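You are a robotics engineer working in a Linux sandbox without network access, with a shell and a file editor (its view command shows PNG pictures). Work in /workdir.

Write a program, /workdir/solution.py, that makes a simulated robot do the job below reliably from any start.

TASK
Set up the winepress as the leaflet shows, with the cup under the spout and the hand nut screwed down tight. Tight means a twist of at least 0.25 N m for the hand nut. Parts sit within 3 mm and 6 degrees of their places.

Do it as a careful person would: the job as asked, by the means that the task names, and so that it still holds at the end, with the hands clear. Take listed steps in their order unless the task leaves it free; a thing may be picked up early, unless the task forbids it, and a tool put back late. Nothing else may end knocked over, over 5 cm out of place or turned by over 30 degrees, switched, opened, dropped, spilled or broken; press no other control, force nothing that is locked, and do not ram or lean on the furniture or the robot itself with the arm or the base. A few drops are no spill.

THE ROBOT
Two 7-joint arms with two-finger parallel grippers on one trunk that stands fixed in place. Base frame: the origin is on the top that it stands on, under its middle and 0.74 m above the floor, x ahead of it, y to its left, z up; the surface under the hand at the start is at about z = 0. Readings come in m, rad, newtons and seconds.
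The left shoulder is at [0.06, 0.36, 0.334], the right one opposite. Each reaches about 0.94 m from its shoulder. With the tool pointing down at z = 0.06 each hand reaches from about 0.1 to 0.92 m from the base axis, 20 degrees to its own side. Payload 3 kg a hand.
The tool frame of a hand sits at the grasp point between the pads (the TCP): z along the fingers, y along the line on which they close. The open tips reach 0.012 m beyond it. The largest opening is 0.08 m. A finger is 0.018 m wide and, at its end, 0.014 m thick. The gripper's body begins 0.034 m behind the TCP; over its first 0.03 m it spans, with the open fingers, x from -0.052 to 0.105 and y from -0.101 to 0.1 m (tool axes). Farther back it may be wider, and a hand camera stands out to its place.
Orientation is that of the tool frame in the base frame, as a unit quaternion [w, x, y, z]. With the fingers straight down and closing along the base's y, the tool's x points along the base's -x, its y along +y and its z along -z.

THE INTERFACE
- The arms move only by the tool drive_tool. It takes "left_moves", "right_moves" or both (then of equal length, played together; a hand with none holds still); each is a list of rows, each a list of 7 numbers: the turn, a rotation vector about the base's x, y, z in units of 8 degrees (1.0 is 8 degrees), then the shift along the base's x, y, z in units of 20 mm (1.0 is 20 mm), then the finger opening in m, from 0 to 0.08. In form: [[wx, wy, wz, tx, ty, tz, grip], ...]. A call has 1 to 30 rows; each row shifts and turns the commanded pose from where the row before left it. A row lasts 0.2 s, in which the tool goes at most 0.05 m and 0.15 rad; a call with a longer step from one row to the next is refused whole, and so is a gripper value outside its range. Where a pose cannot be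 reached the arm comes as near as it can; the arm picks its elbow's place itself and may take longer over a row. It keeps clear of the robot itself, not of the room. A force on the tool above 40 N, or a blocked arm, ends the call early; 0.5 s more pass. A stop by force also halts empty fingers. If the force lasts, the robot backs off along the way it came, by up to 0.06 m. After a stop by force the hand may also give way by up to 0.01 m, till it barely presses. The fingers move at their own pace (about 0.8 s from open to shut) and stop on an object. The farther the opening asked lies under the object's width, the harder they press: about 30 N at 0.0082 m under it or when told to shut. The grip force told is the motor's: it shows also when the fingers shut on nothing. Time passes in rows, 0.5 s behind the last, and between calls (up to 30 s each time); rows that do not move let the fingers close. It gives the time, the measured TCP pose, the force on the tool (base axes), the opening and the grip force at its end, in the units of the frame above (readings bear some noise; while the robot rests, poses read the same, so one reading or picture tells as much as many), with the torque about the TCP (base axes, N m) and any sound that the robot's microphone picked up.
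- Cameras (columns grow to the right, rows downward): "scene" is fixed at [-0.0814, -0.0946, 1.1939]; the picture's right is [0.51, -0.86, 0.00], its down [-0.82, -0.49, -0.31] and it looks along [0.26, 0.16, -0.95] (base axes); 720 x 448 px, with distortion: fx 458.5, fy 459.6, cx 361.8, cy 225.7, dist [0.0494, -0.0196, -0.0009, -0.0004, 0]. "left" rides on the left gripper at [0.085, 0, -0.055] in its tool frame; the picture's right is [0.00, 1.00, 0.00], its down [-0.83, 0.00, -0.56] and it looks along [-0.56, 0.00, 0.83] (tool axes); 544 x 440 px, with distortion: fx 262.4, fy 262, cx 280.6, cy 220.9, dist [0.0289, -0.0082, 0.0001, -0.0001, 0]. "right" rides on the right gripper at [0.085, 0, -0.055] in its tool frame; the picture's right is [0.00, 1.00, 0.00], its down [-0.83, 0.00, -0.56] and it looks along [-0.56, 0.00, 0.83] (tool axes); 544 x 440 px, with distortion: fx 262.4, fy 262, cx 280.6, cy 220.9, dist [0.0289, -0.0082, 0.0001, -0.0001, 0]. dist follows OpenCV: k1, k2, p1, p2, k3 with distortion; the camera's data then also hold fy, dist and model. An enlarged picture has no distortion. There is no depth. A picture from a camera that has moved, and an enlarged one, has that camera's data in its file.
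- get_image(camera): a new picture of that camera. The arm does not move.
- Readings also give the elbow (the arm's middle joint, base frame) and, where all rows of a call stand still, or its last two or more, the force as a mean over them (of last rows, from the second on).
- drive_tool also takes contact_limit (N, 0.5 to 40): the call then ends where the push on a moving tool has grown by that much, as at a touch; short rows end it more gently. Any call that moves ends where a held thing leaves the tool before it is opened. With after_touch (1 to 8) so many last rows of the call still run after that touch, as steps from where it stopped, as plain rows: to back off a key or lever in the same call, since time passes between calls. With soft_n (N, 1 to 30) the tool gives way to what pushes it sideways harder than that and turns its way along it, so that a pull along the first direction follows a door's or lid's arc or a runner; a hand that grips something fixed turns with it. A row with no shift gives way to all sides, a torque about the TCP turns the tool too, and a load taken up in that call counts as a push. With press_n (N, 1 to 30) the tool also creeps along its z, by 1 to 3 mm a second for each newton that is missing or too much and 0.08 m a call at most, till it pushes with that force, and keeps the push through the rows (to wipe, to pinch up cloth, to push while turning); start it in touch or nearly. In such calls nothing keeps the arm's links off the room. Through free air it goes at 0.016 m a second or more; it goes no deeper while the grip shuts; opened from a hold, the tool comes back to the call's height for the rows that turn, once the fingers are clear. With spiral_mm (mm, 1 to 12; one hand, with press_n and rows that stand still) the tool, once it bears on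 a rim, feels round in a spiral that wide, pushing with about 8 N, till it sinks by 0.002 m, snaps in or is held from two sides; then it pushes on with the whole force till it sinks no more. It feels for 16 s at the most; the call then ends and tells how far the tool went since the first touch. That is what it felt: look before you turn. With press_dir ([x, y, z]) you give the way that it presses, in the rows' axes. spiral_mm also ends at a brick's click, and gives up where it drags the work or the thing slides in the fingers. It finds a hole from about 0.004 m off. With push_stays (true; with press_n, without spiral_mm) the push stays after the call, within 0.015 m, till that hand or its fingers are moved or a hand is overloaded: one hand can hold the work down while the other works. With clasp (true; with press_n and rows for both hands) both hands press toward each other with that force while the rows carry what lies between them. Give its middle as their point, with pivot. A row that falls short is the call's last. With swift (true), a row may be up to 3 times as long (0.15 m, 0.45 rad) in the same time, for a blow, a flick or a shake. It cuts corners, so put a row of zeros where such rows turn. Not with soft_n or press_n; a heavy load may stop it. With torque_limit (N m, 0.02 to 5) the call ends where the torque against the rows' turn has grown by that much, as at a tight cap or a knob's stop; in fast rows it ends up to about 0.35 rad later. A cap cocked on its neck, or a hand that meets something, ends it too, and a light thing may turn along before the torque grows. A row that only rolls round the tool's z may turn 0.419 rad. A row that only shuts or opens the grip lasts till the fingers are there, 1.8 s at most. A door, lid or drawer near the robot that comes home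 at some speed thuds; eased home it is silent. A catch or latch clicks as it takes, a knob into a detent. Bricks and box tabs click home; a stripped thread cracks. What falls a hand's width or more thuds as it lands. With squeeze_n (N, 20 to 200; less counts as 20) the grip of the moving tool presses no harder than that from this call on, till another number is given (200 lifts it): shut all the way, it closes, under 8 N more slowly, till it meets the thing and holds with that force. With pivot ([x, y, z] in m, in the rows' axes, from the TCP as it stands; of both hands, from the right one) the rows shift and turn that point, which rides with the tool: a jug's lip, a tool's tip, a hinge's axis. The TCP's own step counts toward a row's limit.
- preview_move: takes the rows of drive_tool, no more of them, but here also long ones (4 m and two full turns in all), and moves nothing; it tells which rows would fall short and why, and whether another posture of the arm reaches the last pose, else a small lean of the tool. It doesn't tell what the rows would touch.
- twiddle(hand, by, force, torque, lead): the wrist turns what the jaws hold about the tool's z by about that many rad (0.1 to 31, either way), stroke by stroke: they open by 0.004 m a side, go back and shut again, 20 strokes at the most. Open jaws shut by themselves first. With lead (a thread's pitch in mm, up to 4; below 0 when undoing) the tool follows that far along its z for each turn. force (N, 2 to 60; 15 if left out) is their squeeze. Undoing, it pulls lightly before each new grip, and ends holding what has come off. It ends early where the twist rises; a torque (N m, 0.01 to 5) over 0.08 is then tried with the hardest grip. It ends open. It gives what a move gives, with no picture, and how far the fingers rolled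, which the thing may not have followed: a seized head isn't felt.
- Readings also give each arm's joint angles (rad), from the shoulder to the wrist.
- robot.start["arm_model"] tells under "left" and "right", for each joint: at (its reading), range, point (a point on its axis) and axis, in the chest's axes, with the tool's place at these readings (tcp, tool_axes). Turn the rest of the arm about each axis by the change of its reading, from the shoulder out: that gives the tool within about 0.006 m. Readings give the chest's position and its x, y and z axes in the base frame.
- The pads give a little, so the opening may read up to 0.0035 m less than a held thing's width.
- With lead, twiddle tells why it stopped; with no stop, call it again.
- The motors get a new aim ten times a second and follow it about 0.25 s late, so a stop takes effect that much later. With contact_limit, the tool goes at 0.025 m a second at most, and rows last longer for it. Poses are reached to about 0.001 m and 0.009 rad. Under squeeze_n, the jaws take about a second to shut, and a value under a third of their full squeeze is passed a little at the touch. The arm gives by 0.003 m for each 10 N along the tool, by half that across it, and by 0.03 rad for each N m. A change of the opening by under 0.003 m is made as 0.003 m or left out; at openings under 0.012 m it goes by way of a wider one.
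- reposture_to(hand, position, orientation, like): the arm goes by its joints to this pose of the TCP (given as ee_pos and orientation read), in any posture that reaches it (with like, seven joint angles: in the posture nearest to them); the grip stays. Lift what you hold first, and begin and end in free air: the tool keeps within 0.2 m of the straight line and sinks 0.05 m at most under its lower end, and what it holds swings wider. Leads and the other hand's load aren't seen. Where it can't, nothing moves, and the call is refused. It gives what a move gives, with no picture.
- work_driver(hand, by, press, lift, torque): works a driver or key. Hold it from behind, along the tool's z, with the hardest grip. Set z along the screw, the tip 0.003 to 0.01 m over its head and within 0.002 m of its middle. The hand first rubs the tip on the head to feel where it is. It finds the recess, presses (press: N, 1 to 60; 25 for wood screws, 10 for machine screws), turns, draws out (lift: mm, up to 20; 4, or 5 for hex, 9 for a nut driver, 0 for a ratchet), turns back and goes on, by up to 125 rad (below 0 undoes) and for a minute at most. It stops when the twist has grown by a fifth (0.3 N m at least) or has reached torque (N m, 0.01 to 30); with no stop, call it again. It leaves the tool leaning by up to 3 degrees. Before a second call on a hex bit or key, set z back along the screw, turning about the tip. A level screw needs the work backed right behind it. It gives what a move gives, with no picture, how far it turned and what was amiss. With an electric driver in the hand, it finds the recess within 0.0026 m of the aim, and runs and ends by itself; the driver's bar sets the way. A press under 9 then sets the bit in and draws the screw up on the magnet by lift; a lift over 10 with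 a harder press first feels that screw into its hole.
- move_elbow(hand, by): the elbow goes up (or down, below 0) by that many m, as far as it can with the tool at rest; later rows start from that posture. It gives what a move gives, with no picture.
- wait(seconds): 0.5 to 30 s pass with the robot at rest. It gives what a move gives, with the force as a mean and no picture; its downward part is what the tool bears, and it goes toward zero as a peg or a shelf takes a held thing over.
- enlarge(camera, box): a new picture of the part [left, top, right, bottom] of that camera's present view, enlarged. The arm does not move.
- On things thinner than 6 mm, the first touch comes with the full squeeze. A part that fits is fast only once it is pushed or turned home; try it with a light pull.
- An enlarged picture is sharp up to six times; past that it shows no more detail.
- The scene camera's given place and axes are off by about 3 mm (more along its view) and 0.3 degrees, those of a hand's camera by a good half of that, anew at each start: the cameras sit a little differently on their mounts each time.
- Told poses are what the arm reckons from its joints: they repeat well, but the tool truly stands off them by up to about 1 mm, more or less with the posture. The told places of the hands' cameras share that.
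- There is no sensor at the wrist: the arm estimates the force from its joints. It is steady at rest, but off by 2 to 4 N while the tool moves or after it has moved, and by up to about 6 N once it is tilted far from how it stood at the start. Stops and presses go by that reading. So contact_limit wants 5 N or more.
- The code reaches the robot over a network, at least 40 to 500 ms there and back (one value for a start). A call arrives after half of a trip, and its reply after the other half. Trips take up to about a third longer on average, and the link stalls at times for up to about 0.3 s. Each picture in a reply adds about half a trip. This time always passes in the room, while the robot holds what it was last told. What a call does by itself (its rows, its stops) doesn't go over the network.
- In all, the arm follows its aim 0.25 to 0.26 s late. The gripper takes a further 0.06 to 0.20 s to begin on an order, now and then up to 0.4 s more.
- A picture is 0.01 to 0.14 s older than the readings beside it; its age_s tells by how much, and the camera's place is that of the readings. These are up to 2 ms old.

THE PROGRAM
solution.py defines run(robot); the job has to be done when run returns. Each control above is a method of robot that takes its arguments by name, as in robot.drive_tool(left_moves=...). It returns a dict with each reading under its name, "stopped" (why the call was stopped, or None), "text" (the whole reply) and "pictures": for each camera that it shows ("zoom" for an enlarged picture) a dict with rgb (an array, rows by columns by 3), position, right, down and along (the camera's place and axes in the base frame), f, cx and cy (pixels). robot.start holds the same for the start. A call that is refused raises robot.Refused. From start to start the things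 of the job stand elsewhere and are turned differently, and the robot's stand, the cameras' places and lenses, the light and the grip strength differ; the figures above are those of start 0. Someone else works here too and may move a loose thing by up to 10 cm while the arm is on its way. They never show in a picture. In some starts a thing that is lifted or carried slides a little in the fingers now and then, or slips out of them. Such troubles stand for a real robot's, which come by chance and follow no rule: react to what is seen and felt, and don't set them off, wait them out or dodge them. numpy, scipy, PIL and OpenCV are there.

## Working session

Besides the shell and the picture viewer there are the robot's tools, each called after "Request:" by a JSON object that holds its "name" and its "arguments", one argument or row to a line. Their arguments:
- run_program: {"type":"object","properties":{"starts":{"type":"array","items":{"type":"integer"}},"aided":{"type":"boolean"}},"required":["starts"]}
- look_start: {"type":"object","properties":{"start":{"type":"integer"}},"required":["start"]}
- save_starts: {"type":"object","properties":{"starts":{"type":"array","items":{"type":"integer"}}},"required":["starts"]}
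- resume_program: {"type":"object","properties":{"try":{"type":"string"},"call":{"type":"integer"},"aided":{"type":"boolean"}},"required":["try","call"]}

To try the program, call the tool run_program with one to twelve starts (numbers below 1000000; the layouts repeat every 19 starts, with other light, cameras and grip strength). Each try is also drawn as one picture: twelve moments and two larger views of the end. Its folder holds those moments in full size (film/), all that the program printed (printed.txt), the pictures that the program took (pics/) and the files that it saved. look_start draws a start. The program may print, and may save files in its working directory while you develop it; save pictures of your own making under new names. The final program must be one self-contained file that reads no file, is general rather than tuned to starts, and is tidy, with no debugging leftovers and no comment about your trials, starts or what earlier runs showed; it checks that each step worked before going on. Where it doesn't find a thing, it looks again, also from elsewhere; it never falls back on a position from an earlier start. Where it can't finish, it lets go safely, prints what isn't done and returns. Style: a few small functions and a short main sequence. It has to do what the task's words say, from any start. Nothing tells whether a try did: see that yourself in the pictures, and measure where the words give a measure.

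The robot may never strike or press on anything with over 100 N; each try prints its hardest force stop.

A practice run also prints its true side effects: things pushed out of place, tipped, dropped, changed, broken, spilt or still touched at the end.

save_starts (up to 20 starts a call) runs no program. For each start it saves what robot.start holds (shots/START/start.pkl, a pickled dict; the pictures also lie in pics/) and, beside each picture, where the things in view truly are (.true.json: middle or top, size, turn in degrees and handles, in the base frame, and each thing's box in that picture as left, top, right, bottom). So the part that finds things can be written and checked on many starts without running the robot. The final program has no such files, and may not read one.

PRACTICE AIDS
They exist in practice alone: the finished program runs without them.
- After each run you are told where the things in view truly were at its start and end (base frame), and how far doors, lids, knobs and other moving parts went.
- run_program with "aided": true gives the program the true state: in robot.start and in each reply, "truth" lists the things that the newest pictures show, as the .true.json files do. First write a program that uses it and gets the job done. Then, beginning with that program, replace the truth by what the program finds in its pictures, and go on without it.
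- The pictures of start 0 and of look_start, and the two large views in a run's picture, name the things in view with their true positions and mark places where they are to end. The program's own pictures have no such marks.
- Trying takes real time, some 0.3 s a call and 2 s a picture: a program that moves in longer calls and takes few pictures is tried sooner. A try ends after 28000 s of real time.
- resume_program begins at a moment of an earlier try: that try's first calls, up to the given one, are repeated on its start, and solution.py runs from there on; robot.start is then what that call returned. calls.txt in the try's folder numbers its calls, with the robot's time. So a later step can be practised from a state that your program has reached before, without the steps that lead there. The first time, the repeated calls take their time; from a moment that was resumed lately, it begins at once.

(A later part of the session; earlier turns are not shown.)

```bash
cd /workdir; cat src/g_*.py src/h_*.py
```

```text
# ---------------------------------------------------------------- planning and getting about

LIFT = 0.06
BASE_BERTH = 0.109
TRAY_LEVEL = 0.066


class Bench:
    """The two hands, and what is known to stand where; in_doubt tells that the stack may have been disturbed."""

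    def __init__(self, robot):
        self.hands = [Hand(robot, name) for name in HANDS]
        self.wall = self.press = self.leaflet = None
        self.loose, self.seated, self.last_seen, self.in_doubt = [], [], [], False
        self.fixed = [Thing(POLE, flat())] + [Thing(ARM_BASE, flat(*hand.arm.points[0, :2])) for hand in self.hands]

    def other(self, hand):
        return self.hands[hand is self.hands[0]]

    def things(self, but=None):
        known = [*self.fixed, self.press, self.leaflet, *self.loose, *self.seated]
        return [thing for thing in known if thing and thing is not but]

    def lacks(self, kind):
        return sum(part.shape is kind.shape for part in self.loose + self.seated) < kind.count

    def has_room_for(self, part):
        return all(other.distance(part.middle) > 0 for other in self.loose + self.seated)

    def parts_at(self, step, seat, parts):
        """Those of the parts that are upright on the seat or close to it."""
        return [part for part in parts if part.shape is step.kind.shape and part.pose[2, 2] > 0.8
                and np.linalg.norm(part.middle - apply(self.press.pose @ seat, part.shape.middle)) < 0.02]

    def open_seats(self, step):
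        return [seat for seat in step.seats if not self.parts_at(step, seat, self.seated)]

    def strays(self):
        """The loose parts that lie on the stack or close to their seats."""
        misplaced = [part for step in STEPS for seat in step.seats for part in self.parts_at(step, seat, self.loose)]
        return [part for part in self.loose if part in misplaced or lowest(part) > TRAY_LEVEL]

    def mover(self, hand, opening, load=None, but=None, at_seat=False, other_posture=PARKED):
        """A planner for the hand. At a seat or at a stray part it may come close to the press and what is on it."""
        berth = 0 if at_seat or but in self.strays() else 4 * MM
        other_arm = self.other(hand).arm
        shoulder = Thing(SHOULDER, flat(*other_arm.points[0, :2], 0, other_arm.side * other_posture[0]))
        obstacles = [(Thing(WALL, self.wall), 0.03), (shoulder, 5 * MM)] + [(thing, 2 * MM) for thing in self.fixed]
        obstacles += [(part, 4 * MM) for part in self.loose if part is not but]
        obstacles += [(part, berth) for part in self.seated if not at_seat]
        if self.press:
            obstacles.append((Thing(PRESS_BULK, self.press.pose), berth))
        if self.leaflet:
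            obstacles.append((self.leaflet, 0.008))
        return Mover(hand.arm, opening, load, obstacles, other_arm.spheres(other_posture[None], 0.08))

    @property
    def floor(self):
        """The height above which fast moves meet nothing unknown."""
        return 0.048 if self.press and self.leaflet else 0.29


@dataclass
class Choice:
    """A hand, the posture that it begins in, the poses it goes through, and how it holds a part that is at the pose."""
    comfort: float = -np.inf
    hand: Hand = None
    posture: np.ndarray = None
    way: list = None
    pose: np.ndarray = None
    grasp: Grasp = None

    def __bool__(self):
        return bool(np.isfinite(self.comfort))


def best(choices):
    return max(choices, key=lambda choice: choice.comfort, default=Choice())


def choices(hand, mover, ways, poses, grasp=None):
    """One choice for each way. A hand counts for less after a failure, the more so near the same posture."""
    comforts, postures = mover.rate(ways)
    for failed in hand.failures:
        comforts -= np.where(np.abs(postures - failed).max(1) < 0.3, 1, 0.12)
    return [Choice(comfort, hand, *each, grasp) for comfort, *each in zip(comforts, postures, ways, poses)]


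def room_after(bench, part, shift):
    """How far the part would be from everything else after the shift."""
    others = [Thing(WALL, bench.wall @ flat(x=-0.1)), Thing(PRESS_BULK, bench.press.pose), *bench.things(but=part)]
    return min(other.distance(apply(part.pose, part.shape.skin) + shift).min() for other in others)


def headroom_after(bench, part, shift):
    """How far it would be from lying under the tray or close by an arm's base, from where it cannot be lifted."""
    skin = apply(part.pose, part.shape.skin) + shift
    berth = min(np.linalg.norm((skin - hand.arm.points[0])[:, :2], axis=1).min() for hand in bench.hands)
    return min(berth - BASE_BERTH, bench.press.distance(np.c_[skin[:, :2], np.maximum(skin[:, 2], TRAY_LEVEL)]).min())


def lifts_for(bench, part):
    """Ways to lift a part, as offsets; one that has no headroom is first drawn clear."""
    least_room = min(2 * MM, room_after(bench, part, 0))

    def way_out(ray):
        for shift in ray:
            if room_after(bench, part, shift) < least_room:
                return None
            if headroom_after(bench, part, shift) > 3 * MM:
                return [shift, shift + LIFT * UP]

    if lowest(part) > TRAY_LEVEL or headroom_after(bench, part, 0) > 3 * MM:
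        return [[LIFT * UP]]
    return list(filter(None, map(way_out, zip(*(circle(radius, 5, count=13)[1:] for radius in range(10, 80, 10))))))


def ways_to_take(bench, hand, grasp, poses, part=None, lifts=()):
    poses, lifts = zip(*product(poses, lifts or part and lifts_for(bench, part) or [[LIFT * UP]]))
    ways = [[backed_off(at), at, *(shifted(at, offset) for offset in lift)]
            for at, lift in zip(np.array(poses) @ grasp.pose, lifts)]
    return choices(hand, bench.mover(hand, grasp.gape, but=part), ways, poses, grasp)


def way_to_take(bench, hand, grasp, part):
    return best(ways_to_take(bench, hand, grasp, KINDS[part.shape].same_poses(part.pose), part))


def way_to_drag(bench, part):
    """The part is drawn over the table in one of the directions that gain it the most room."""
    kind = KINDS[part.shape]

    def room(shift):
        return (sum(room_after(bench, part, share * shift) for share in (0.25, 0.5, 1))
                + min(headroom_after(bench, part, shift), 0.03))

    shifts = [shift for shift in sorted(circle(60, 1, count=13)[1:], key=room)[-3:] if room(shift) > room(0)]
    lifts = [[shift, shift + LIFT * UP] for shift in shifts]
    return best(way for hand, grasp in product(bench.hands, kind.stance_of(part.pose).drags) if lifts
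                for way in ways_to_take(bench, hand, grasp, kind.same_poses(part.pose), part, lifts))


def way_to_seat(bench, hand, grasp, step, seat, part=None, misplaced=None):
    """The way on to the seat; or, for a part that lies misplaced there, the same way backward."""
    seat, grasp = bench.press.pose @ seat, Grasp(grasp.pose, grasp.width, grasp.width + step.play)
    poses = step.kind.same_poses(misplaced.pose if misplaced else seat)
    ways = [[shifted(at, seat[:3, :3] @ offset) for offset in step.way] + [at, backed_off(at)]
            for at in np.array(poses) @ grasp.pose]
    mover = bench.mover(hand, grasp.gape, but=misplaced or part, at_seat=True)
    return best(choices(hand, mover, [way[::-1] for way in ways] if misplaced else ways, poses, grasp))


def ways_to_view(bench, hand, target, distance, leans):
    poses = [aimed(tool(0, 0, 0, yaw * DEG, lean * DEG), target, distance)
             for yaw in range(0, 360, 20) for lean in leans]
    return choices(hand, bench.mover(hand, 0.08), [[pose] for pose in poses], poses)


def clear_view(bench, part, leans):
    """A close view of a part on the press, of which the press hides as little as may be."""
    views = [view for hand in bench.hands for view in ways_to_view(bench, hand, part.middle, 0.22, leans) if view]
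    skin = apply(part.pose, part.shape.skin)
    for view in views:
        view.comfort -= 4 * bench.press.hides((view.pose @ CAMERA)[:3, 3], skin, -MM).mean()
    return best(views)


def travel(bench, hand, posture):
    """Takes the hand through free air to the posture."""
    mover = bench.mover(hand, hand.reading("grip_width"), hand.load, other_posture=bench.other(hand).posture)
    route = mover.route(hand.posture, posture, bench.floor)
    if route is None:
        raise Trouble(f"no free route for the {hand.name} arm")
    for a, b in zip([hand.posture, *route], route):
        for leg in hand.arm.legs(a, b):
            hand.jump(leg)


def park(bench, hand):
    if np.abs(hand.posture - PARKED).max() > 0.1:
        travel(bench, hand, PARKED)


def go(bench, choice):
    """Brings the chosen hand to its posture, with the other one out of the way; an empty one opens for its grasp."""
    if not choice:
        raise Trouble("out of reach")
    hand = choice.hand
    hand.attempt, gape = choice.posture, choice.grasp.gape if choice.grasp and not hand.load else hand.opening
    park(bench, bench.other(hand))
    if gape < hand.opening:
        hand.grip(gape)
    travel(bench, hand, choice.posture)
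    if gape > hand.opening:
        hand.grip(gape)
    hand.call("wait", seconds=0.5)


# ---------------------------------------------------------------- looking around

SPOTS = [(0.36, 0.28), (0.36, -0.28), (0.15, 0), (0.58, -0.05), (0.55, -0.45), (0.2, -0.5), (0.58, 0.3), (0.25, 0.55)]
ON_BASE_BOARD = [(x, side * y) for x, y in ((-0.085, 0.08), (0.07, 0.085), (0.15, 0.06)) for side in (1, -1)]
ON_STACK = [(0.025, 0.025), (-0.025, -0.025), (0.025, -0.025), (-0.025, 0.025)]
FREE = [4 * MM] * 3 + [1 * DEG] * 3


def tour(bench, spots):
    """Takes a camera over each spot in turn, first looking straight down and then aslant; yields its hand."""
    for lean, (x, y) in product((34, 5), spots):
        hand = bench.hands[bool(y < 0)]
        try:
            go(bench, best(ways_to_view(bench, hand, np.array([x, y, 0]), 0.5, [lean])))
        except Trouble:
            continue
        yield hand


def note_fixtures(bench, picture):
    if not bench.press and (press := find_press(picture)).score > 0.58:
        bench.press = press
    if not bench.leaflet and (leaflet := find_leaflet(picture, bench.wall, bench.things())).score > 0.48:
        bench.leaflet = leaflet
    return bench.press and bench.leaflet


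def get_bearings(bench):
    """Finds the wall before anything moves, then parks the arms and finds the press and the leaflet."""
    for swing in (0, 0.3, -0.6, 0.3):
        for hand in bench.hands * bool(swing):
            hand.drive(hand.pose @ flat(yaw=swing))
        pictures = [hand.picture() for hand in bench.hands]
        if (wall := find_wall(pictures)) is not None:
            bench.wall = wall
            break
    else:
        raise Trouble("the wall was not found")
    for hand in bench.hands * 2:
        with suppress(Trouble):
            park(bench, hand)
    views = chain(pictures, (hand.picture() for hand in tour(bench, SPOTS)))
    if not any(note_fixtures(bench, picture) for picture in views):
        raise Trouble("the press or the leaflet was not found")


def sightings_of_press(bench, hand):
    """Pictures of the press from four sides, each with where it seems to stand."""
    views = [view for view in ways_to_view(bench, hand, apply(bench.press.pose, 0.13 * UP), 0.32, (8, 45))
             if view.comfort > 1.2]
    sightings, taken = [], [best(views).pose]
    while views and len(sightings) < 4:
        view = views.pop(np.argmax([min(np.linalg.norm(turn_between(view.pose, pose)) for pose in taken)
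                                    for view in views]))
        with suppress(Trouble):
            go(bench, view)
            picture = hand.picture(bench.press)
            press = fit(picture, refit(picture, bench.press, 0.012), FREE)
            if press.score > 0.55:
                sightings.append((picture, press)), taken.append(view.pose)
    return sightings


def calibrate(bench):
    """Finds how the cameras truly sit on the hands, and with that where the press truly stands."""
    sightings = [sightings_of_press(bench, hand) for hand in bench.hands]
    if sum(map(len, sightings)) < 3:
        raise Trouble("the press could not be seen well")
    spread = np.r_[0.02, 0.02, 0.05, ([2 * MM] * 3 + [0.25 * DEG] * 3) * 2]

    def poses(values):
        x, y, yaw, *mounts = values * spread
        return bench.press.pose @ flat(x, y, 0, yaw), [frame(*mount) for mount in np.reshape(mounts, (2, 2, 3))]

    def misses(values):
        press, mounts = poses(values)
        return np.r_[values, np.ravel([
            (picture.project(apply(picture.pose @ inverse(picture.pose @ mount) @ press, PRESS.skin))
             - picture.project(apply(seen.pose, PRESS.skin))) / picture.pixels_per_metre(seen.middle) / (2 * MM)
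            for mount, each in zip(mounts, sightings) for picture, seen in each])]

    bench.press.pose, mounts = poses(least_squares(misses, np.zeros(15), loss="soft_l1").x)
    for hand, mount in zip(bench.hands, mounts):
        hand.mount = mount


def book(bench, hand, wide, kind, spots, reach):
    """Adds the missing parts that a wide picture shows near the spots, each borne out by an enlarged picture."""
    found = []
    for guesses in filter(None, (candidates(wide, kind, bench.things(), spot, reach) for spot in spots)):
        picture = hand.picture(clearest(guesses))
        part = locate(picture, guesses, 5 * MM, 5 * DEG, bench.things())
        if part.score > 0.76 and picture.has_good_view(part, bench.things(), 0.5):
            found.append(part)
    for part in sorted(found, key=lambda part: -part.score):
        if bench.lacks(kind) and bench.has_room_for(part):
            bench.loose.append(part)


def scan(bench, hand):
    wide = hand.picture()
    for kind in filter(bench.lacks, KINDS.values()):
        book(bench, hand, wide, kind, tinted_spots(wide, kind, bench.things()), 0.012 + 0.3 * kind.shape.radius)


def scan_press(bench, kind, places, levels):
    """Looks for a part round these places on the press, where colours tell little."""
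    for lean, place in product((30, 8), places):
        spots = [apply(bench.press.pose, np.r_[place, level]) for level in levels]
        if bench.lacks(kind):
            with suppress(Trouble):
                go(bench, view := clear_view(bench, Thing(kind.shape, flat(*spots[0])), [lean]))
                book(bench, view.hand, view.hand.picture(), kind, spots, 0.065)


def survey(bench, kinds):
    """Looks around, first where a part was last seen, till all parts of these kinds are accounted for."""
    if any(map(bench.lacks, kinds)):
        for hand in tour(bench, [*bench.last_seen, *SPOTS]):
            scan(bench, hand)
            if not any(map(bench.lacks, kinds)):
                break
    for kind in kinds:
        scan_press(bench, kind, ON_BASE_BOARD, [0.012])
```

```bash
cd /workdir; cat src/i_*.py
```

```text
# ---------------------------------------------------------------- handling the parts

HELD = [5 * MM, 5 * MM, 1 * MM, 0.5 * DEG, 0.5 * DEG, 0.7 * DEG]
KNOWN = [1.5 * MM, 1.5 * MM, 1 * MM, 0.15 * DEG, 0.15 * DEG, 0.5 * DEG]
SEATED = [3 * MM, 3 * MM, 1 * MM, 0.7 * DEG, 0.7 * DEG, 5 * DEG]
TWIST = 0.45
PADS = frame(turn=(np.pi / 2, 0, 0))


def reach(hand, goal, slack=3 * MM):
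    if (left := hand.feel(goal)) > slack:
        raise Trouble(f"the {hand.name} hand stopped {left / MM:.0f} mm short")


def venture(hand, goal):
    """Goes to a goal in close quarters, and notes the way back."""
    if not hand.can_reach(goal):
        raise Trouble(f"the {hand.name} arm would fall short")
    hand.way_out.insert(0, hand.pose)
    reach(hand, goal)


def withdraw(hand):
    while hand.way_out:
        reach(hand, hand.way_out[0], 0.01)
        del hand.way_out[0]


def look_at_load(bench, hand):
    """Measures how the load sits between the pads, where it may have slid or swung."""
    shape, picture = hand.load.shape, hand.picture(hand.held).relative_to(hand.pose @ PADS)
    others = [Thing(PRESS, inverse(hand.pose @ PADS) @ bench.press.pose)]
    before = inverse(PADS) @ hand.load.pose

    def sought(pose, reach):
        return search(picture, Thing(shape, pose), reach, others=others, grain=max(0.8 * MM, reach / 13))

    same = clearest(fit(picture, sought(flat(z=aside * MM) @ before, 4 * MM), HELD, others) for aside in (0, -2, 2))
    if same.score < 0.8:
        swung = sorted((sought(flat(yaw=swing * DEG) @ before, 0.02) for swing in range(-30, 31, 3)),
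                       key=lambda thing: thing.score)
        swung = clearest(fit(picture, each, HELD[:5] + [3 * DEG], others) for each in swung[-3:])
        same = swung if swung.score > same.score + 0.1 else same
    if same.score < 0.45:
        raise Trouble(f"the {KINDS[shape].name} does not show in the hand")
    hand.load = Thing(shape, PADS @ same.pose, same.score)


def look_at_press(bench, hand):
    """The press's pose as the hand's camera sees it from where it is."""
    picture = hand.picture()
    press = fit(picture, bench.press, KNOWN, bench.seated + ([hand.held] if hand.load else []))
    return (press if press.score > 0.45 else bench.press).pose


def straddle(bench, choice, part):
    """Brings the open fingers round the part, by sight; gives the part as seen, and the way on from there."""
    hand, grasp, kind = choice.hand, choice.grasp, KINDS[part.shape]
    try:
        go(bench, choice)
    finally:
        bench.loose.remove(part)
        bench.last_seen = [part.middle[:2]]
    seen = locate(hand.picture(part), [Thing(part.shape, choice.pose)], 0.018, 10 * DEG, bench.things())
    if seen.score < 0.55 or seen.pose[:3, 2] @ choice.pose[:3, 2] < 0.8:
        raise Trouble(f"the {kind.name} is no longer where it was")
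    if not kind.stance_of(seen.pose).turns:
        seen.pose = seen.pose @ flat(yaw=yaw_of(choice.pose) - yaw_of(seen.pose))
    at = seen.pose @ grasp.pose
    venture(hand, at @ frame((0, 0, -0.045)))
    venture(hand, at)
    return seen, [shifted(at, (pose - choice.way[1])[:3, 3]) for pose in choice.way[2:]]


def pick(bench, choice, part):
    hand, grasp, kind = choice.hand, choice.grasp, KINDS[part.shape]
    seen, lift = straddle(bench, choice, part)
    hand.grip(0, squeeze_n=kind.squeeze)
    if abs(hand.reading("grip_width") - grasp.width) > 4 * MM:
        hand.grip(grasp.gape)
        raise Trouble(f"the fingers did not close on the {kind.name}")
    hand.load, hand.way_out = Thing(part.shape, inverse(grasp.pose)), lift
    withdraw(hand)
    if kind is WASHERS and abs(seen.pose[2, 3] - 8 * MM) < 3 * MM:
        bench.fixed.append(Thing(PEG_REST, flat(*seen.middle[:2])))
    look_at_load(bench, hand)
    if gap(hold_of(hand).pose, grasp.pose) > 0.01:
        set_down(bench, hand)
        raise Trouble(f"the {kind.name} slid to the finger tips and was put down")


def drag(bench, choice, part):
    """Draws a part out of a tight spot. It may swivel on the way, and so has to be looked for afterward."""
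    hand, (_, (goal, _)) = choice.hand, straddle(bench, choice, part)
    hand.grip(0, squeeze_n=20)
    if choice.grasp.width:
        hand.feel(goal)
    else:
        hand.wipe(goal)
    hand.grip(choice.grasp.gape)
    hand.way_out = [shifted(hand.pose, LIFT * UP)]
    withdraw(hand)


def lower(hand, pose, slack=3 * MM):
    """Brings the load down on to the pose, and a little farther if nothing bears it there."""
    goal = pose @ inverse(hand.load.pose)
    hand.way_out.insert(0, hand.pose)
    hand.feel(shifted(goal, -2 * MM * UP))
    if (left := (hand.pose - goal)[2, 3]) > slack:
        raise Trouble(f"the {KINDS[hand.load.shape].name} was stopped {left / MM:.0f} mm too high")


def let_go(hand, play):
    hand.grip(hand.reading("grip_width") + play)
    hand.load, hand.way_out = None, [backed_off(hand.pose)]
    withdraw(hand)


def hold_of(hand):
    return Grasp(inverse(hand.load.pose), float(hand.reading("grip_width")), 0.08)


def align(bench, hand, wanted):
    """Steers the load to a pose told in the press's frame, by sight of both; gives the press's pose as seen."""
    for _ in range(4):
        look_at_load(bench, hand)
        press = look_at_press(bench, hand)
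        goal = press @ wanted @ inverse(hand.load.pose)
        if gap(hand.held.pose, press @ wanted) < 0.8 * MM and np.linalg.norm(turn_between(goal, hand.pose)) < DEG:
            break
        reach(hand, goal)
    return press


def place(bench, choice, step, seat):
    hand = choice.hand
    go(bench, choice)
    target = inverse(bench.press.pose) @ choice.pose
    stops = [shifted(target, seat[:3, :3] @ offset) for offset in step.way]
    for stop in stops[1:]:
        look_at_load(bench, hand)
        venture(hand, bench.press.pose @ stop @ inverse(hand.load.pose))
    lower(hand, align(bench, hand, stops[-1]) @ target)
    let_go(hand, step.play)
    check_seat(bench, hand, Thing(step.kind.shape, target))


def check_seat(bench, hand, wanted, least_score=0.45, slack=2.5 * MM):
    """Books the part as seated if it shows at the wanted pose on the press, or as loose if it shows near it."""
    wanted = Thing(wanted.shape, look_at_press(bench, hand) @ wanted.pose)
    picture, others = hand.picture(wanted), bench.things()
    part = fit(picture, search(picture, wanted, 3 * MM, others=others, grain=0.8 * MM), SEATED, others)
    if part.score < 0.8 and (aside := locate(picture, [wanted], 0.012, 10 * DEG, others)).score > part.score + 0.1:
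        part = aside
    off, turn = np.linalg.norm(part.middle - wanted.middle), np.linalg.norm(turn_between(part.pose, wanted.pose))
    if part.score < least_score or not bench.has_room_for(part):
        raise Trouble(f"the {KINDS[part.shape].name} does not show on its seat")
    if off > slack or turn > 4.5 * DEG:
        bench.loose.append(part)
        raise Trouble(f"the {KINDS[part.shape].name} is {off / MM:.1f} mm and {turn / DEG:.0f} degrees off its seat")
    bench.seated.append(part)


def is_filled(bench, step, seat):
    """Takes a camera to a free view of the seat, and looks whether a part sits right on it.

    Such a view may be oblique, and is then less exact than the one from which a part is placed.
    """
    try:
        go(bench, view := clear_view(bench, Thing(step.kind.shape, bench.press.pose @ seat), (8, 30)))
        check_seat(bench, view.hand, Thing(step.kind.shape, seat), 0.6, 3.5 * MM)
    except Trouble:
        return False
    return True


def inspect(bench):
    """Looks at the blocks and boards from the top down, as far as a whole layer; what lies over a fault is loose."""
    for step in STEPS[3:0:-1]:
        for seat in step.seats:
            for part in bench.parts_at(step, seat, bench.seated):
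                bench.seated.remove(part)
                if not is_filled(bench, step, seat):
                    over = [other for other in bench.seated if lowest(other) > seat[2, 3] + 5 * MM]
                    bench.loose, bench.seated = bench.loose + over, [each for each in bench.seated if each not in over]
        if not bench.open_seats(step):
            break
    bench.in_doubt = False


def find_missing(bench, steps):
    """Looks for the missing parts of these steps: around the press, on their seats, and elsewhere on the stack."""
    kinds = {step.kind for step in steps}
    survey(bench, kinds)
    for step in steps:
        for seat in bench.open_seats(step):
            if bench.lacks(step.kind):
                is_filled(bench, step, seat)
    for kind in kinds:
        scan_press(bench, kind, ON_STACK, [0.178, 0.154, 0.2])


def free_poses(bench, shape, rest):
    """Poses like the given one on open table, well away from everything."""
    spots = np.array([(x, y, 0.01) for x in np.arange(0.24, 0.66, 0.05) for y in np.arange(-0.4, 0.41, 0.05)])
    things = [Thing(WALL, bench.wall), *bench.things()]
    spots = spots[np.min([thing.distance(spots) for thing in things], axis=0) > shape.radius + 0.035]
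    return [flat(x, y, 0, yaw * DEG) @ rest for x, y, _ in spots[::len(spots) // 24 + 1] for yaw in range(0, 360, 30)]


def set_down(bench, hand, stance=None, holds=()):
    """Puts the load on the table in that stance, if possible where one of the holds (a hand and its grasp) can take it.

    A load that has swung too far to be levelled is put down with one edge first.
    """
    kind, hold, up = KINDS[hand.load.shape], hold_of(hand), hand.held.pose[2, :3]
    hold.gape, stance = hold.width + 0.012, stance or kind.stance_of(hand.held.pose)
    for share in (0, 0.5, 1):
        turn = Rotation.align_vectors(UP, share * up + (1 - share) * stance.pose[2, :3])[0].as_rotvec()
        poses = free_poses(bench, kind.shape, resting(kind.shape, turn) if share else stance.pose)
        if ways := list(filter(None, ways_to_take(bench, hand, hold, poses))):
            break
    else:
        raise Trouble(f"no room to put the {kind.name} down")
    later = [[way.comfort for way in ways_to_take(bench, *each, [way.pose for way in ways])] for each in holds]
    for way, comfort in zip(ways, np.max(later + [[-2] * len(ways)], axis=0)):
        way.comfort += comfort - 2 * gap(way.way[-1], hand.pose)
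    choice = best(ways)
    choice.posture = hand.arm.solve(choice.posture[None], choice.way[-1][None], 8)[0][0]
    go(bench, choice)
    with suppress(Trouble):
        look_at_load(bench, hand)
    hand.feel(shifted(choice.pose @ inverse(hand.load.pose), 0.02 * UP))
    lower(hand, shifted(choice.pose, 1.5 * MM * UP), 0.025)
    bench.loose.append(Thing(kind.shape, choice.pose))
    let_go(hand, 0.012)


def shift_part(bench, parts, holds):
    """Tips a toppled part toward upright; or moves a part to where it can be tipped, or taken with one of the holds."""
    options = []
    for part in parts:
        stances, stance = KINDS[part.shape].stances, KINDS[part.shape].stance_of(part.pose)
        for grasps, goal, gain in ((stance.tips, stances[stances.index(stance) - 1], 1), (stance.grasps, stance, 0)):
            choice = best(way_to_take(bench, hand, grasp, part) for hand, grasp in product(bench.hands, grasps))
            options.append((choice.comfort + gain, choice, part, goal))
    _, choice, part, goal = max(options, key=lambda option: option[0])
    if not choice:
        drags = [(way_to_drag(bench, part), part) for part in parts]
        return drag(bench, *max(drags, key=lambda option: option[0].comfort))
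    pick(bench, choice, part)
    set_down(bench, choice.hand, goal, list(product(bench.hands, goal.tips)) or holds)


def take_off(bench, part):
    """Takes a stray part off the press; one that is close to its seat goes back the way it came in."""
    ways = [way_to_seat(bench, hand, grasp, step, seat, misplaced=part)
            for step in STEPS for seat in step.seats if bench.parts_at(step, seat, [part])
            for hand, grasp in product(bench.hands, step.grasps)]
    grasps, bench.in_doubt = KINDS[part.shape].stance_of(part.pose).grasps, True
    pick(bench, best(ways) or best(way_to_take(bench, *hold, part) for hold in product(bench.hands, grasps)), part)


def fetch(bench, step):
    """Picks up the handiest part; or moves an awkward one so that it can be taken well."""
    kind, seats = step.kind, bench.open_seats(step)
    parts = [part for part in bench.loose if part.shape is kind.shape]
    if not parts:
        raise Stuck(f"no {kind.name} was found")
    upright = [part for part in parts if kind.stance_of(part.pose) is kind.stances[0]]
    options, holds = [], []
    for hand, grasp in product(bench.hands, step.grasps):
        if seating := best(way_to_seat(bench, hand, grasp, step, seat, parts[0]) for seat in seats):
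            holds.append((hand, grasp))
            options += [(seating.comfort, way_to_take(bench, hand, grasp, part), part) for part in upright]
    if not holds:
        raise Trouble("the seat is out of reach")
    if options := [option for option in options if option[1].comfort > -0.2]:
        return pick(bench, *max(options, key=lambda option: option[0] + option[1].comfort)[1:])
    shift_part(bench, parts, holds)


def deliver(bench, hand, step):
    """Seats the hand's load; puts it down if it is held too awkwardly for that."""
    ways = [(way_to_seat(bench, hand, hold_of(hand), step, seat), seat) for seat in bench.open_seats(step)]
    choice, seat = max(ways, key=lambda way: way[0].comfort)
    if choice.comfort < -0.5:
        return set_down(bench, hand)
    place(bench, choice, step, seat)


def recover(bench):
    """Backs the hands out of whatever they were doing; frees one that is not sure of its load."""
    for hand in bench.hands:
        bench.in_doubt |= gap(hand.pose, bench.press.pose @ flat(z=0.25)) < 0.2
        if hand.lost_at is not None:
            bench.last_seen, hand.lost_at, hand.attempt = [hand.lost_at], None, None
        if hand.attempt is not None:
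            hand.failures.append(hand.attempt)
        with suppress(Trouble):
            withdraw(hand)
        hand.attempt, hand.way_out = None, []
        if hand.load:
            try:
                look_at_load(bench, hand)
            except Trouble:
                with suppress(Trouble):
                    set_down(bench, hand)


def persist(bench, name, action, patience):
    """Repeats the action, recovering from so many troubles, till it tells that it is done."""
    for hand in bench.hands:
        hand.attempt, hand.failures = None, []
    rounds = troubles = 0
    while rounds < 4 * patience and troubles < patience:
        rounds += 1
        try:
            if action():
                return
        except Trouble as trouble:
            print(f"{name}: {trouble}")
            recover(bench)
            troubles += 1
    raise Stuck(f"{name}: too many tries")


def advance(bench, steps):
    """Does the next thing that these steps need, going back where the stack is disturbed; tells if all are done."""
    hand = next((hand for hand in bench.hands if hand.load), None)
    if not hand and not bench.strays():
        find_missing(bench, steps)
    step = next(filter(bench.open_seats, steps), None)
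    if hand and bench.in_doubt:
        set_down(bench, hand)
    elif hand:
        deliver(bench, hand, step)
    elif bench.strays():
        take_off(bench, max(bench.strays(), key=lambda part: part.middle[2]))
    elif bench.in_doubt:
        inspect(bench)
    elif step:
        fetch(bench, step)
    return not bench.in_doubt and not any(map(bench.open_seats, steps))


def do_step(bench, step):
    persist(bench, step.name, lambda: advance(bench, STEPS[:STEPS.index(step) + 1]), 12)


def check_cup(bench):
    """Makes sure that the cup is still under the spout before anything is pressed."""
    bench.seated = [part for part in bench.seated if part.shape is not CUP]
    if not is_filled(bench, STEPS[0], STEPS[0].seats[0]):
        persist(bench, STEPS[0].name, lambda: advance(bench, STEPS), 12)


def tighten(bench):
    """Screws the hand nut down till the twist is reached, and checks that it has come down on the washer."""
    nut, grasp = next(part for part in bench.seated if part.shape is NUT), NUTS.stances[0].grasps[0]
    poses = NUTS.same_poses(flat(*nut.pose[:3, 3], yaw_of(nut.pose)))
    approaches = [[backed_off(at), at] for at in poses @ grasp.pose]
    ways = [way for hand in bench.hands
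            for way in choices(hand, bench.mover(hand, grasp.gape, at_seat=True), approaches, poses, grasp)]
    for way in filter(None, ways):
        way.comfort -= 0.3 * abs(way.posture[6] - EASY[6])
    choice = best(ways)
    hand = choice.hand
    go(bench, choice)
    seen = fit(hand.picture(nut), Thing(NUT, choice.pose), SEATED, bench.things(but=nut))
    venture(hand, flat(*seen.pose[:3, 3], yaw_of(seen.pose)) @ grasp.pose)
    for _ in range(6):
        if stopped := hand.call("twiddle", hand=hand.name, by=31, force=15, torque=TWIST, lead=2):
            break
    hand.opening, hand.way_out = 0.08, [backed_off(hand.pose)]
    withdraw(hand)
    down = look_at_press(bench, hand) @ NUT_DOWN
    picture, others = hand.picture(nut), bench.things(but=nut)
    seen = clearest(fit(picture, search(picture, Thing(NUT, shifted(down, high * MM * UP)), 2 * MM,
                                        np.arange(0, 60, 4) * DEG, others), SEATED, others) for high in range(0, 13, 3))
    nut.pose = seen.pose
    if seen.score < 0.5 or gap(seen.pose, down) > 2.5 * MM:
        raise Trouble("the nut has not come down on the washer")
    if "rose to the torque" not in (stopped or ""):
        raise Trouble("the twist was not reached")
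    return True


def stand_down(bench):
    """Puts down whatever is still held, and takes the hands clear."""
    for hand in bench.hands:
        if hand.load:
            try:
                set_down(bench, hand)
            except Trouble:
                with suppress(Trouble):
                    hand.feel(shifted(hand.pose, -hand.pose[2, 3] * UP))
                    let_go(hand, 0.012)
    for hand in bench.hands * 2 * (bench.wall is not None):
        with suppress(Trouble):
            park(bench, hand)


def run(robot):
    bench = Bench(robot)
    try:
        get_bearings(bench)
        calibrate(bench)
        survey(bench, KINDS.values())
        for step in STEPS:
            do_step(bench, step)
        check_cup(bench)
        persist(bench, "tightening", lambda: tighten(bench), 4)
    except (Trouble, Stuck) as reason:
        print("Not done:", *(f"{step.name}," for step in filter(bench.open_seats, STEPS)), f"tightening ({reason})")
    stand_down(bench)
```

```bash
cd /workdir; cat dev/hook.py; cat dev/rim.py; wc -l my/s*.txt; diff <(cat src_039/*.py) <(cat src/*.py)
```

```text
# ---- dev hook
import pickle, sys, time, traceback
np.set_printoptions(precision=2, suppress=True, linewidth=200)
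_NAMES = {id(v): k for k, v in list(globals().items()) if isinstance(v, Shape)}
_TN = {'HALF_BOARD': 'half board', 'BLOCK': 'notched block', 'PLATE': 'pressure plate', 'WASHER': 'thick washer', 'NUT': 'hand nut', 'CUP': 'enamel cup', 'LEAFLET': 'leaflet'}
_S = dict(n=0, t=0, fits=[], log=open('log.txt', 'w'), truth=[], depth=0, bench=None)
def _log(*a):
    print(f"{_S['n']:4d} {_S['t']:6.1f}", ' ' * _S['depth'], *a, file=_S['log'], flush=True)
def _show(T): return np.r_[T[:3, 3] * 1000, np.degrees(Rotation.from_matrix(T[:3, :3]).as_euler('xyz'))].round(1)
def _th(t): return (_NAMES[id(t.shape)], t.pose, t.score)
def _vs(t):
    n = _TN.get(_NAMES[id(t.shape)]); c = [x for x in _S['truth'] if x['name'] == n]
    if not c: return ''
    m = apply(t.pose, np.array([0, 0.0345, 0.015])) if t.shape is HALF_BOARD else t.middle
    x = min(c, key=lambda x: np.linalg.norm(m - x['centre']))
    return f"truth-est {((x['centre'] - m) * 1000).round(1)} yaw {x['yaw']} tilt {x['tilt']}"
_call = Hand.call
def _call2(self, control, **a):
    try: r = _call(self, control, **a)
    except Trouble as e:
        if 'slipped' in str(e):
            _S['n'] += 2; _S['t'] = self.readings['t']; _log('SLIP', control, _show(self.pose), e)
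        else: _log('REFUSED', self.name[0], control, e, 'from', self.posture, 'like', np.array(a.get('like', [])), 'load', bool(self.load))
        raise
    _S['n'] += 1; _S['t'] = self.readings['t']
    if 'truth' in self.readings and control == 'enlarge':
        t = self.readings['truth']; _S['truth'] = t['things'] if isinstance(t, dict) else t
    if control == 'enlarge':
        self.readings['pictures']['zoom']['n'] = _S['n']
    elif control not in ('wait', 'preview_move'):
        rows = a.get(self.name + '_moves')
        what = f"{(np.sum(rows, 0)[3:6] * 20).round(1)} g{rows[0][6] * 1000:.0f}" if rows else ''
        if 'like' in a: what = 'dq%.2f' % np.abs(self.posture - a['like']).max()
        extra = [l[:200] for l in self.readings['text'].split('\n') if not l.startswith(('stops so far', 'left_', 'right_', 'chest', 't:', 'left joints', 'right joints', 'stopped in row')) and l]
        _log('.', self.name[0], control, what, _show(self.pose), 'w%.1f' % (self.reading('grip_width') * 1000), 'F', self.reading('contact_force'), 'q', self.posture, ('STOP ' + r[:90]) if r else '', *extra)
    return r
Hand.call = _call2
_fit = fit
def fit(picture, thing, slack, others=(), reach=2 * MM):
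    r = _fit(picture, thing, slack, others, reach)
    who = sys._getframe(1).f_code.co_name
    k = 1
    while who in ('refit', 'locate', '<genexpr>', 'clearest', '<listcomp>', '<lambda>'):
        k += 1; who = sys._getframe(k).f_code.co_name
    if who not in ('candidates', 'find_leaflet', 'find_press'):
        _S['fits'].append(dict(who=who, n=picture.data.get('n'), pose=picture.pose, blockers=[_th(t) for t in picture.blockers], thing=_th(thing), others=[_th(t) for t in others], slack=slack, reach=reach, result=_th(r), truth=_S['truth']))
        _log('fit', who, _NAMES[id(r.shape)], '%.2f' % r.score, _show(r.pose), 'moved', ((r.middle - thing.middle) * 1000).round(1), _vs(r) if who != 'look_at_load' else '')
    return r
def _wrap(name, after=None):
    f = globals()[name]
    def g(*a, **k):
        if not after: _log('>', name, *[x.name for x in a if hasattr(x, 'name')], *[f'{x.hand.name} {x.comfort:.2f}' for x in a if isinstance(x, Choice) and x])
        _S['depth'] += 1
        try: r = f(*a, **k)
        except Trouble as e:
            _log('!', name, e); raise
        finally: _S['depth'] -= 1
        if after: after(r, *a)
        return r
    globals()[name] = g
for _n in ('pick', 'place', 'fetch', 'set_down', 'shift_part', 'drag', 'recover', 'do_step', 'tighten', 'scan', 'take_off', 'inspect', 'check_cup', 'is_filled'): _wrap(_n)
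_wrap('look_at_load', lambda r, b, h: _log('load', _show(h.load.pose), _vs(h.held)))
_wrap('calibrate', lambda r, b: _log('press', _show(b.press.pose), *[_show(h.mount) for h in b.hands]))
_wrap('get_bearings', lambda r, b: _log('wall', _show(b.wall), 'press', _show(b.press.pose), '%.2f' % b.press.score, 'leaflet', _show(b.leaflet.pose), '%.2f' % b.leaflet.score))
_run = run
def run(robot):
    for h in HANDS:
        if h not in robot.start.setdefault('pictures', {}):
            robot.start['pictures'][h] = robot.get_image(camera=h)['pictures'][h]; _S['n'] += 1
    try: _run(robot)
    except Exception: _log(traceback.format_exc()); raise
    finally: pickle.dump(_S['fits'], open('fits.pkl', 'wb'))


# ---- dev: let parts go beside the tray's rim, then have them found and taken again
def _rim(robot):
    bench = Bench(robot)
    get_bearings(bench); calibrate(bench); survey(bench, KINDS.values())
    do_step(bench, STEPS[0])
    rng = np.random.default_rng(int(abs(bench.press.pose[0, 3]) * 1e7))
    for step in (STEPS[5], STEPS[6], STEPS[4], STEPS[2], STEPS[1]):
        kind = step.kind
        def take():
            if any(h.load for h in bench.hands): return True
            if not bench.strays(): find_missing(bench, [step])
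            if [p for p in bench.strays() if p.shape is kind.shape]: take_off(bench, [p for p in bench.strays() if p.shape is kind.shape][0])
            else: fetch(bench, step)
        try:
            persist(bench, 'take', take, 6)
            rest = [p for p in bench.loose if p.shape is kind.shape]
            bench.fixed += rest; bench.loose = [p for p in bench.loose if p not in rest]; kind.count = 1
            for rep in range(2):
                hand = next(h for h in bench.hands if h.load)
                hold = hold_of(hand); hold.gape = hold.width + 0.012
                a, r = rng.uniform(0, 2 * np.pi), 0.1 + kind.shape.radius * rng.uniform(0.4, 0.9) + rng.uniform(0, 0.012)
                poses = [bench.press.pose @ flat(r * np.cos(a), r * np.sin(a), 0.17, y) @ kind.stances[0].pose for y in np.arange(0, 6.28, 0.4)]
                choice = best(choices(hand, bench.mover(hand, hold.gape, hand.load), [[p @ hold.pose] for p in poses], poses))
                if not choice: continue
                go(bench, choice)
                _log('DROP', kind.name, round(r * 1000), round(np.degrees(a)))
                bench.last_seen = [hand.pose[:2, 3]]
                hand.load = None; hand.grip(hold.gape); hand.call('wait', seconds=2)
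                t0 = _S['t']
                persist(bench, 'back', take, 8)
                print('recovered', kind.name, round(r * 1000), round(np.degrees(a)), 'in %.0f s' % (_S['t'] - t0))
            set_down(bench, next(h for h in bench.hands if h.load))
        except (Stuck, Trouble, StopIteration) as e:
            print('FAILED', kind.name, e); recover(bench)
            for h in bench.hands:
                if h.load:
                    with suppress(Trouble): set_down(bench, h)
            bench.loose = [p for p in bench.loose if p.shape is not kind.shape]; kind.count = 0
    stand_down(bench)
_run = _rim
   62 my/s0.txt
   83 my/s15.txt
   95 my/s3.txt
   91 my/s5.txt
  331 total
189,191c189,191
< PRESS_BULK = Shape([box(-115, 194, -105, 105, 0, 8.5), disc(101, 12, 82, count=25), box(95, 131, -11, 11, 60, 72),
<                     disc(79, 82, 140, count=25), *around(box(68, 77, -21, 21, 140, 165), 12),
<                     disc(8, 140, 247, count=13)], step=1)
---
> PRESS_BULK = Shape([box(-115, 194, -105, 105, 0, 8.5), *around(disc(11, 12, 60, x=-89, count=9), 3),
>                     disc(101, 60, 82, count=25), box(95, 131, -11, 11, 60, 72), disc(79, 82, 140, count=25),
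>                     *around(box(68, 77, -21, 21, 140, 165), 12), disc(8, 140, 247, count=13)], step=1)
544a545,547
> LEANS = (0, 22, 10, 33, 45, 53, 60, -12, -25, -35)
> 
> 
572c575
<     askew: pinches that will do only for dragging it.
---
>     drags: pinches that will do only for dragging it; with no width, the shut fingers bear on its top.
575,576c578
<     def __init__(self, shape, turns, pinches, leans=(0, 22, 10, 33, 45, 60, -12, -25), turn=(0, 0, 0),
<                  tips=(), askew=()):
---
>     def __init__(self, shape, turns, pinches, turn=(0, 0, 0), tips=(), drags=()):
580,581c582,583
<             [pinch(*each, lean=lean) for lean in angles for each in holds]
<             for holds, angles in ((pinches, leans), (pinches, tips), (askew, (0, 25, 50))))
---
>             [pinch(*each, lean=lean) for lean in leans for each in holds]
>             for holds, leans in ((pinches, LEANS), (pinches, tips), (drags, (0, 25, 45, 55))))
606c608,611
< PLATES = Kind("pressure plate", PLATE, 1, ((-1.3, -0.02, -0.1), (0.35, 0.05, 0.06)), [Stance(PLATE, 0, [(36, 8.5)])])
---
> RIM = [(0, 14, x, y, yaw, 0) for x, y, yaw in ((57, -22, 0), (36, 10, 45), (0, 23, 90), (-36, 10, 135), (-57, -22, 180),
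>                                                (-27, -24, 270), (27, -24, 270))]
> PLATES = Kind("pressure plate", PLATE, 1, ((-1.3, -0.02, -0.1), (0.35, 0.05, 0.06)),
>               [Stance(PLATE, 0, [(36, 8.5)], drags=[(0, 6.5, 33, 0, 0, 0)])])
608c613,614
<             [Stance(NUT, 6, [(50, 5)]), Stance(NUT, 1, [(57, 14, 0, -4, -90)], turn=(90, 0, 0), tips=(55, 62)),
---
>             [Stance(NUT, 6, [(50, 5)], drags=[(0, 24, 14, 0, 0, 0)]),
>              Stance(NUT, 1, [(57, 14, 0, -4, -90)], turn=(90, 0, 0), tips=(55, 62)),
612c618
<                                            for width, yaw, spare in ((14, 0, 24), (38, 90, 13))])])
---
>                                            for width, yaw, spare in ((14, 0, 24), (38, 90, 13))], drags=RIM)])
614c620
<               [Stance(BLOCK, 2, [(20, 7, x) for x in (0, -35, 35)], askew=ASKEW),
---
>               [Stance(BLOCK, 2, [(20, 7, x) for x in (0, -35, 35)], drags=ASKEW),
616c622
<                Stance(BLOCK, 2, [(26, 2, x) for x in (44, 11, -11)], turn=(90, 0, 0), tips=(45, 55), askew=ASKEW)])
---
>                Stance(BLOCK, 2, [(26, 2, x) for x in (44, 11, -11)], turn=(90, 0, 0), tips=(45, 55), drags=ASKEW)])
618c624
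<                [Stance(WASHER, 0, [(36, 1)], (0, 22, 10, 33, 45, -12, -25))])
---
>                [Stance(WASHER, 0, [(36, 1)], drags=[(0, 7, 11, 0, 0, 0)])])
944a951,954
>     def wipe(self, goal):
>         """Bears down lightly on what lies under the finger tips, and draws it along to the goal."""
>         self.call("drive_tool", **self.rows(goal, [0] * 6 + [0.05] * 20), press_n=8, press_dir=[0, 0, -1])
> 
974c984
< BASE_BERTH = 0.112
---
> BASE_BERTH = 0.109
996a1007,1009
>     def has_room_for(self, part):
>         return all(other.distance(part.middle) > 0 for other in self.loose + self.seated)
> 
1056,1058c1069,1072
< def lifts_for(bench, part):
<     """Ways to lift a part, as offsets; one that lies by an arm's base or under the tray is first drawn clear."""
<     skin, others = apply(part.pose, part.shape.skin), bench.things(but=part)
---
> def room_after(bench, part, shift):
>     """How far the part would be from everything else after the shift."""
>     others = [Thing(WALL, bench.wall @ flat(x=-0.1)), Thing(PRESS_BULK, bench.press.pose), *bench.things(but=part)]
>     return min(other.distance(apply(part.pose, part.shape.skin) + shift).min() for other in others)
1060,1061d1073
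<     def room(shift):
<         return min(other.distance(skin + shift).min() for other in others)
1063,1066c1075,1084
<     def is_free(shift):
<         berth = min(np.linalg.norm((skin + shift - hand.arm.points[0])[:, :2], axis=1).min() for hand in bench.hands)
<         raised = np.c_[(skin + shift)[:, :2], np.maximum((skin + shift)[:, 2], TRAY_LEVEL)]
<         return berth > BASE_BERTH and bench.press.distance(raised).min() > 3 * MM
---
> def headroom_after(bench, part, shift):
>     """How far it would be from lying under the tray or close by an arm's base, from where it cannot be lifted."""
>     skin = apply(part.pose, part.shape.skin) + shift
>     berth = min(np.linalg.norm((skin - hand.arm.points[0])[:, :2], axis=1).min() for hand in bench.hands)
>     return min(berth - BASE_BERTH, bench.press.distance(np.c_[skin[:, :2], np.maximum(skin[:, 2], TRAY_LEVEL)]).min())
> 
> 
> def lifts_for(bench, part):
>     """Ways to lift a part, as offsets; one that has no headroom is first drawn clear."""
>     least_room = min(2 * MM, room_after(bench, part, 0))
1070c1088
<             if room(shift) < min(2 * MM, room(0)):
---
>             if room_after(bench, part, shift) < least_room:
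1072c1090
<             if is_free(shift):
---
>             if headroom_after(bench, part, shift) > 3 * MM:
1075c1093
<     if lowest(part) > TRAY_LEVEL or is_free(0):
---
>     if lowest(part) > TRAY_LEVEL or headroom_after(bench, part, 0) > 3 * MM:
1093,1094c1111
<     kind, skin = KINDS[part.shape], apply(part.pose, part.shape.skin)
<     others = [Thing(WALL, bench.wall @ flat(x=-0.1)), *bench.things(but=part)]
---
>     kind = KINDS[part.shape]
1097c1114,1115
<         return sum(min(other.distance(skin + share * shift).min() for other in others) for share in (0.25, 0.5, 1))
---
>         return (sum(room_after(bench, part, share * shift) for share in (0.25, 0.5, 1))
>                 + min(headroom_after(bench, part, shift), 0.03))
1151c1169
<     hand.attempt, gape = choice.posture, choice.grasp and not hand.load and choice.grasp.gape
---
>     hand.attempt, gape = choice.posture, choice.grasp.gape if choice.grasp and not hand.load else hand.opening
1153c1171
<     if gape and gape < hand.opening:
---
>     if gape < hand.opening:
1156c1174
<     if gape and gape > hand.opening:
---
>     if gape > hand.opening:
1164c1182
< ON_BASE_BOARD = [(0.15, 0.06), (0.15, -0.06)]
---
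> ON_BASE_BOARD = [(x, side * y) for x, y in ((-0.085, 0.08), (0.07, 0.085), (0.15, 0.06)) for side in (1, -1)]
1256c1274
<         if bench.lacks(kind) and all(other.distance(part.middle) > 2 * MM for other in bench.loose + bench.seated):
---
>         if bench.lacks(kind) and bench.has_room_for(part):
1382c1400,1403
<     hand.feel(goal)
---
>     if choice.grasp.width:
>         hand.feel(goal)
>     else:
>         hand.wipe(goal)
1440c1461
<     if part.score < least_score:
---
>     if part.score < least_score or not bench.has_room_for(part):
```

```bash
cd /workdir; grep -n -i "wipe\|drag\|press_n" runs/041_start*/log.txt | head -40; ls runs/041_start3
```

```text
runs/041_start0/log.txt:669: 534 1042.2    > drag right 1.13
runs/041_start0/log.txt:690: 555 1091.2    > drag left 1.23
runs/041_start0/log.txt:709: 573 1130.1    > drag right 1.19
runs/041_start0/log.txt:728: 593 1177.8    > drag left 1.27
runs/041_start15/log.txt:166: 115  176.9    > drag right 1.28
runs/041_start15/log.txt:181: 131  205.5    > drag right 1.16
runs/041_start15/log.txt:287: 264  439.5    > drag
runs/041_start15/log.txt:288: 264  439.5     ! drag out of reach
runs/041_start15/log.txt:364: 360  621.8    > drag
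runs/041_start15/log.txt:365: 360  621.8     ! drag out of reach
runs/041_start15/log.txt:440: 455  796.2    > drag
runs/041_start15/log.txt:441: 455  796.2     ! drag out of reach
runs/041_start15/log.txt:517: 551  973.2    > drag
runs/041_start15/log.txt:518: 551  973.2     ! drag out of reach
runs/041_start15/log.txt:594: 647 1149.5    > drag
runs/041_start15/log.txt:595: 647 1149.5     ! drag out of reach
runs/041_start15/log.txt:670: 742 1323.1    > drag
runs/041_start15/log.txt:671: 742 1323.1     ! drag out of reach
runs/041_start15/log.txt:747: 838 1499.7    > drag
runs/041_start15/log.txt:748: 838 1499.7     ! drag out of reach
runs/041_start15/log.txt:824: 934 1678.5    > drag
runs/041_start15/log.txt:825: 934 1678.5     ! drag out of reach
runs/041_start15/log.txt:861: 957 1729.6    > drag right 1.35
runs/041_start15/log.txt:882: 976 1765.1    > drag right 1.42
runs/041_start15/log.txt:926:1019 1843.9    > drag left 1.42
runs/041_start15/log.txt:947:1040 1879.1    > drag left 1.27
runs/041_start15/log.txt:966:1059 1917.6    > drag left 1.48
runs/041_start15/log.txt:986:1078 1953.4    > drag left 1.55
runs/041_start15/log.txt:1176:1251 2248.5    > drag
runs/041_start15/log.txt:1177:1251 2248.5     ! drag out of reach
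runs/041_start15/log.txt:1272:1349 2425.3    > drag
runs/041_start15/log.txt:1273:1349 2425.3     ! drag out of reach
runs/041_start15/log.txt:1528:1551 2769.6    > drag right 1.44
runs/041_start15/log.txt:1544:1561 2794.6     ! drag the right hand stopped 26 mm short
runs/041_start15/log.txt:1615:1569 2801.3    > drag left 1.05
runs/041_start3/log.txt:346: 294  422.6    > drag right 1.35
runs/041_start3/log.txt:366: 311  452.0    > drag right 1.13
runs/041_start3/log.txt:374: 319  468.4     ! drag the right hand stopped 7 mm short
runs/041_start3/log.txt:387: 325  475.5    > drag right 0.13
runs/041_start3/log.txt:395: 333  491.8     ! drag the right hand stopped 8 mm short
calls.txt
film.png
fits.pkl
log.txt
printed.txt
solution.py
```

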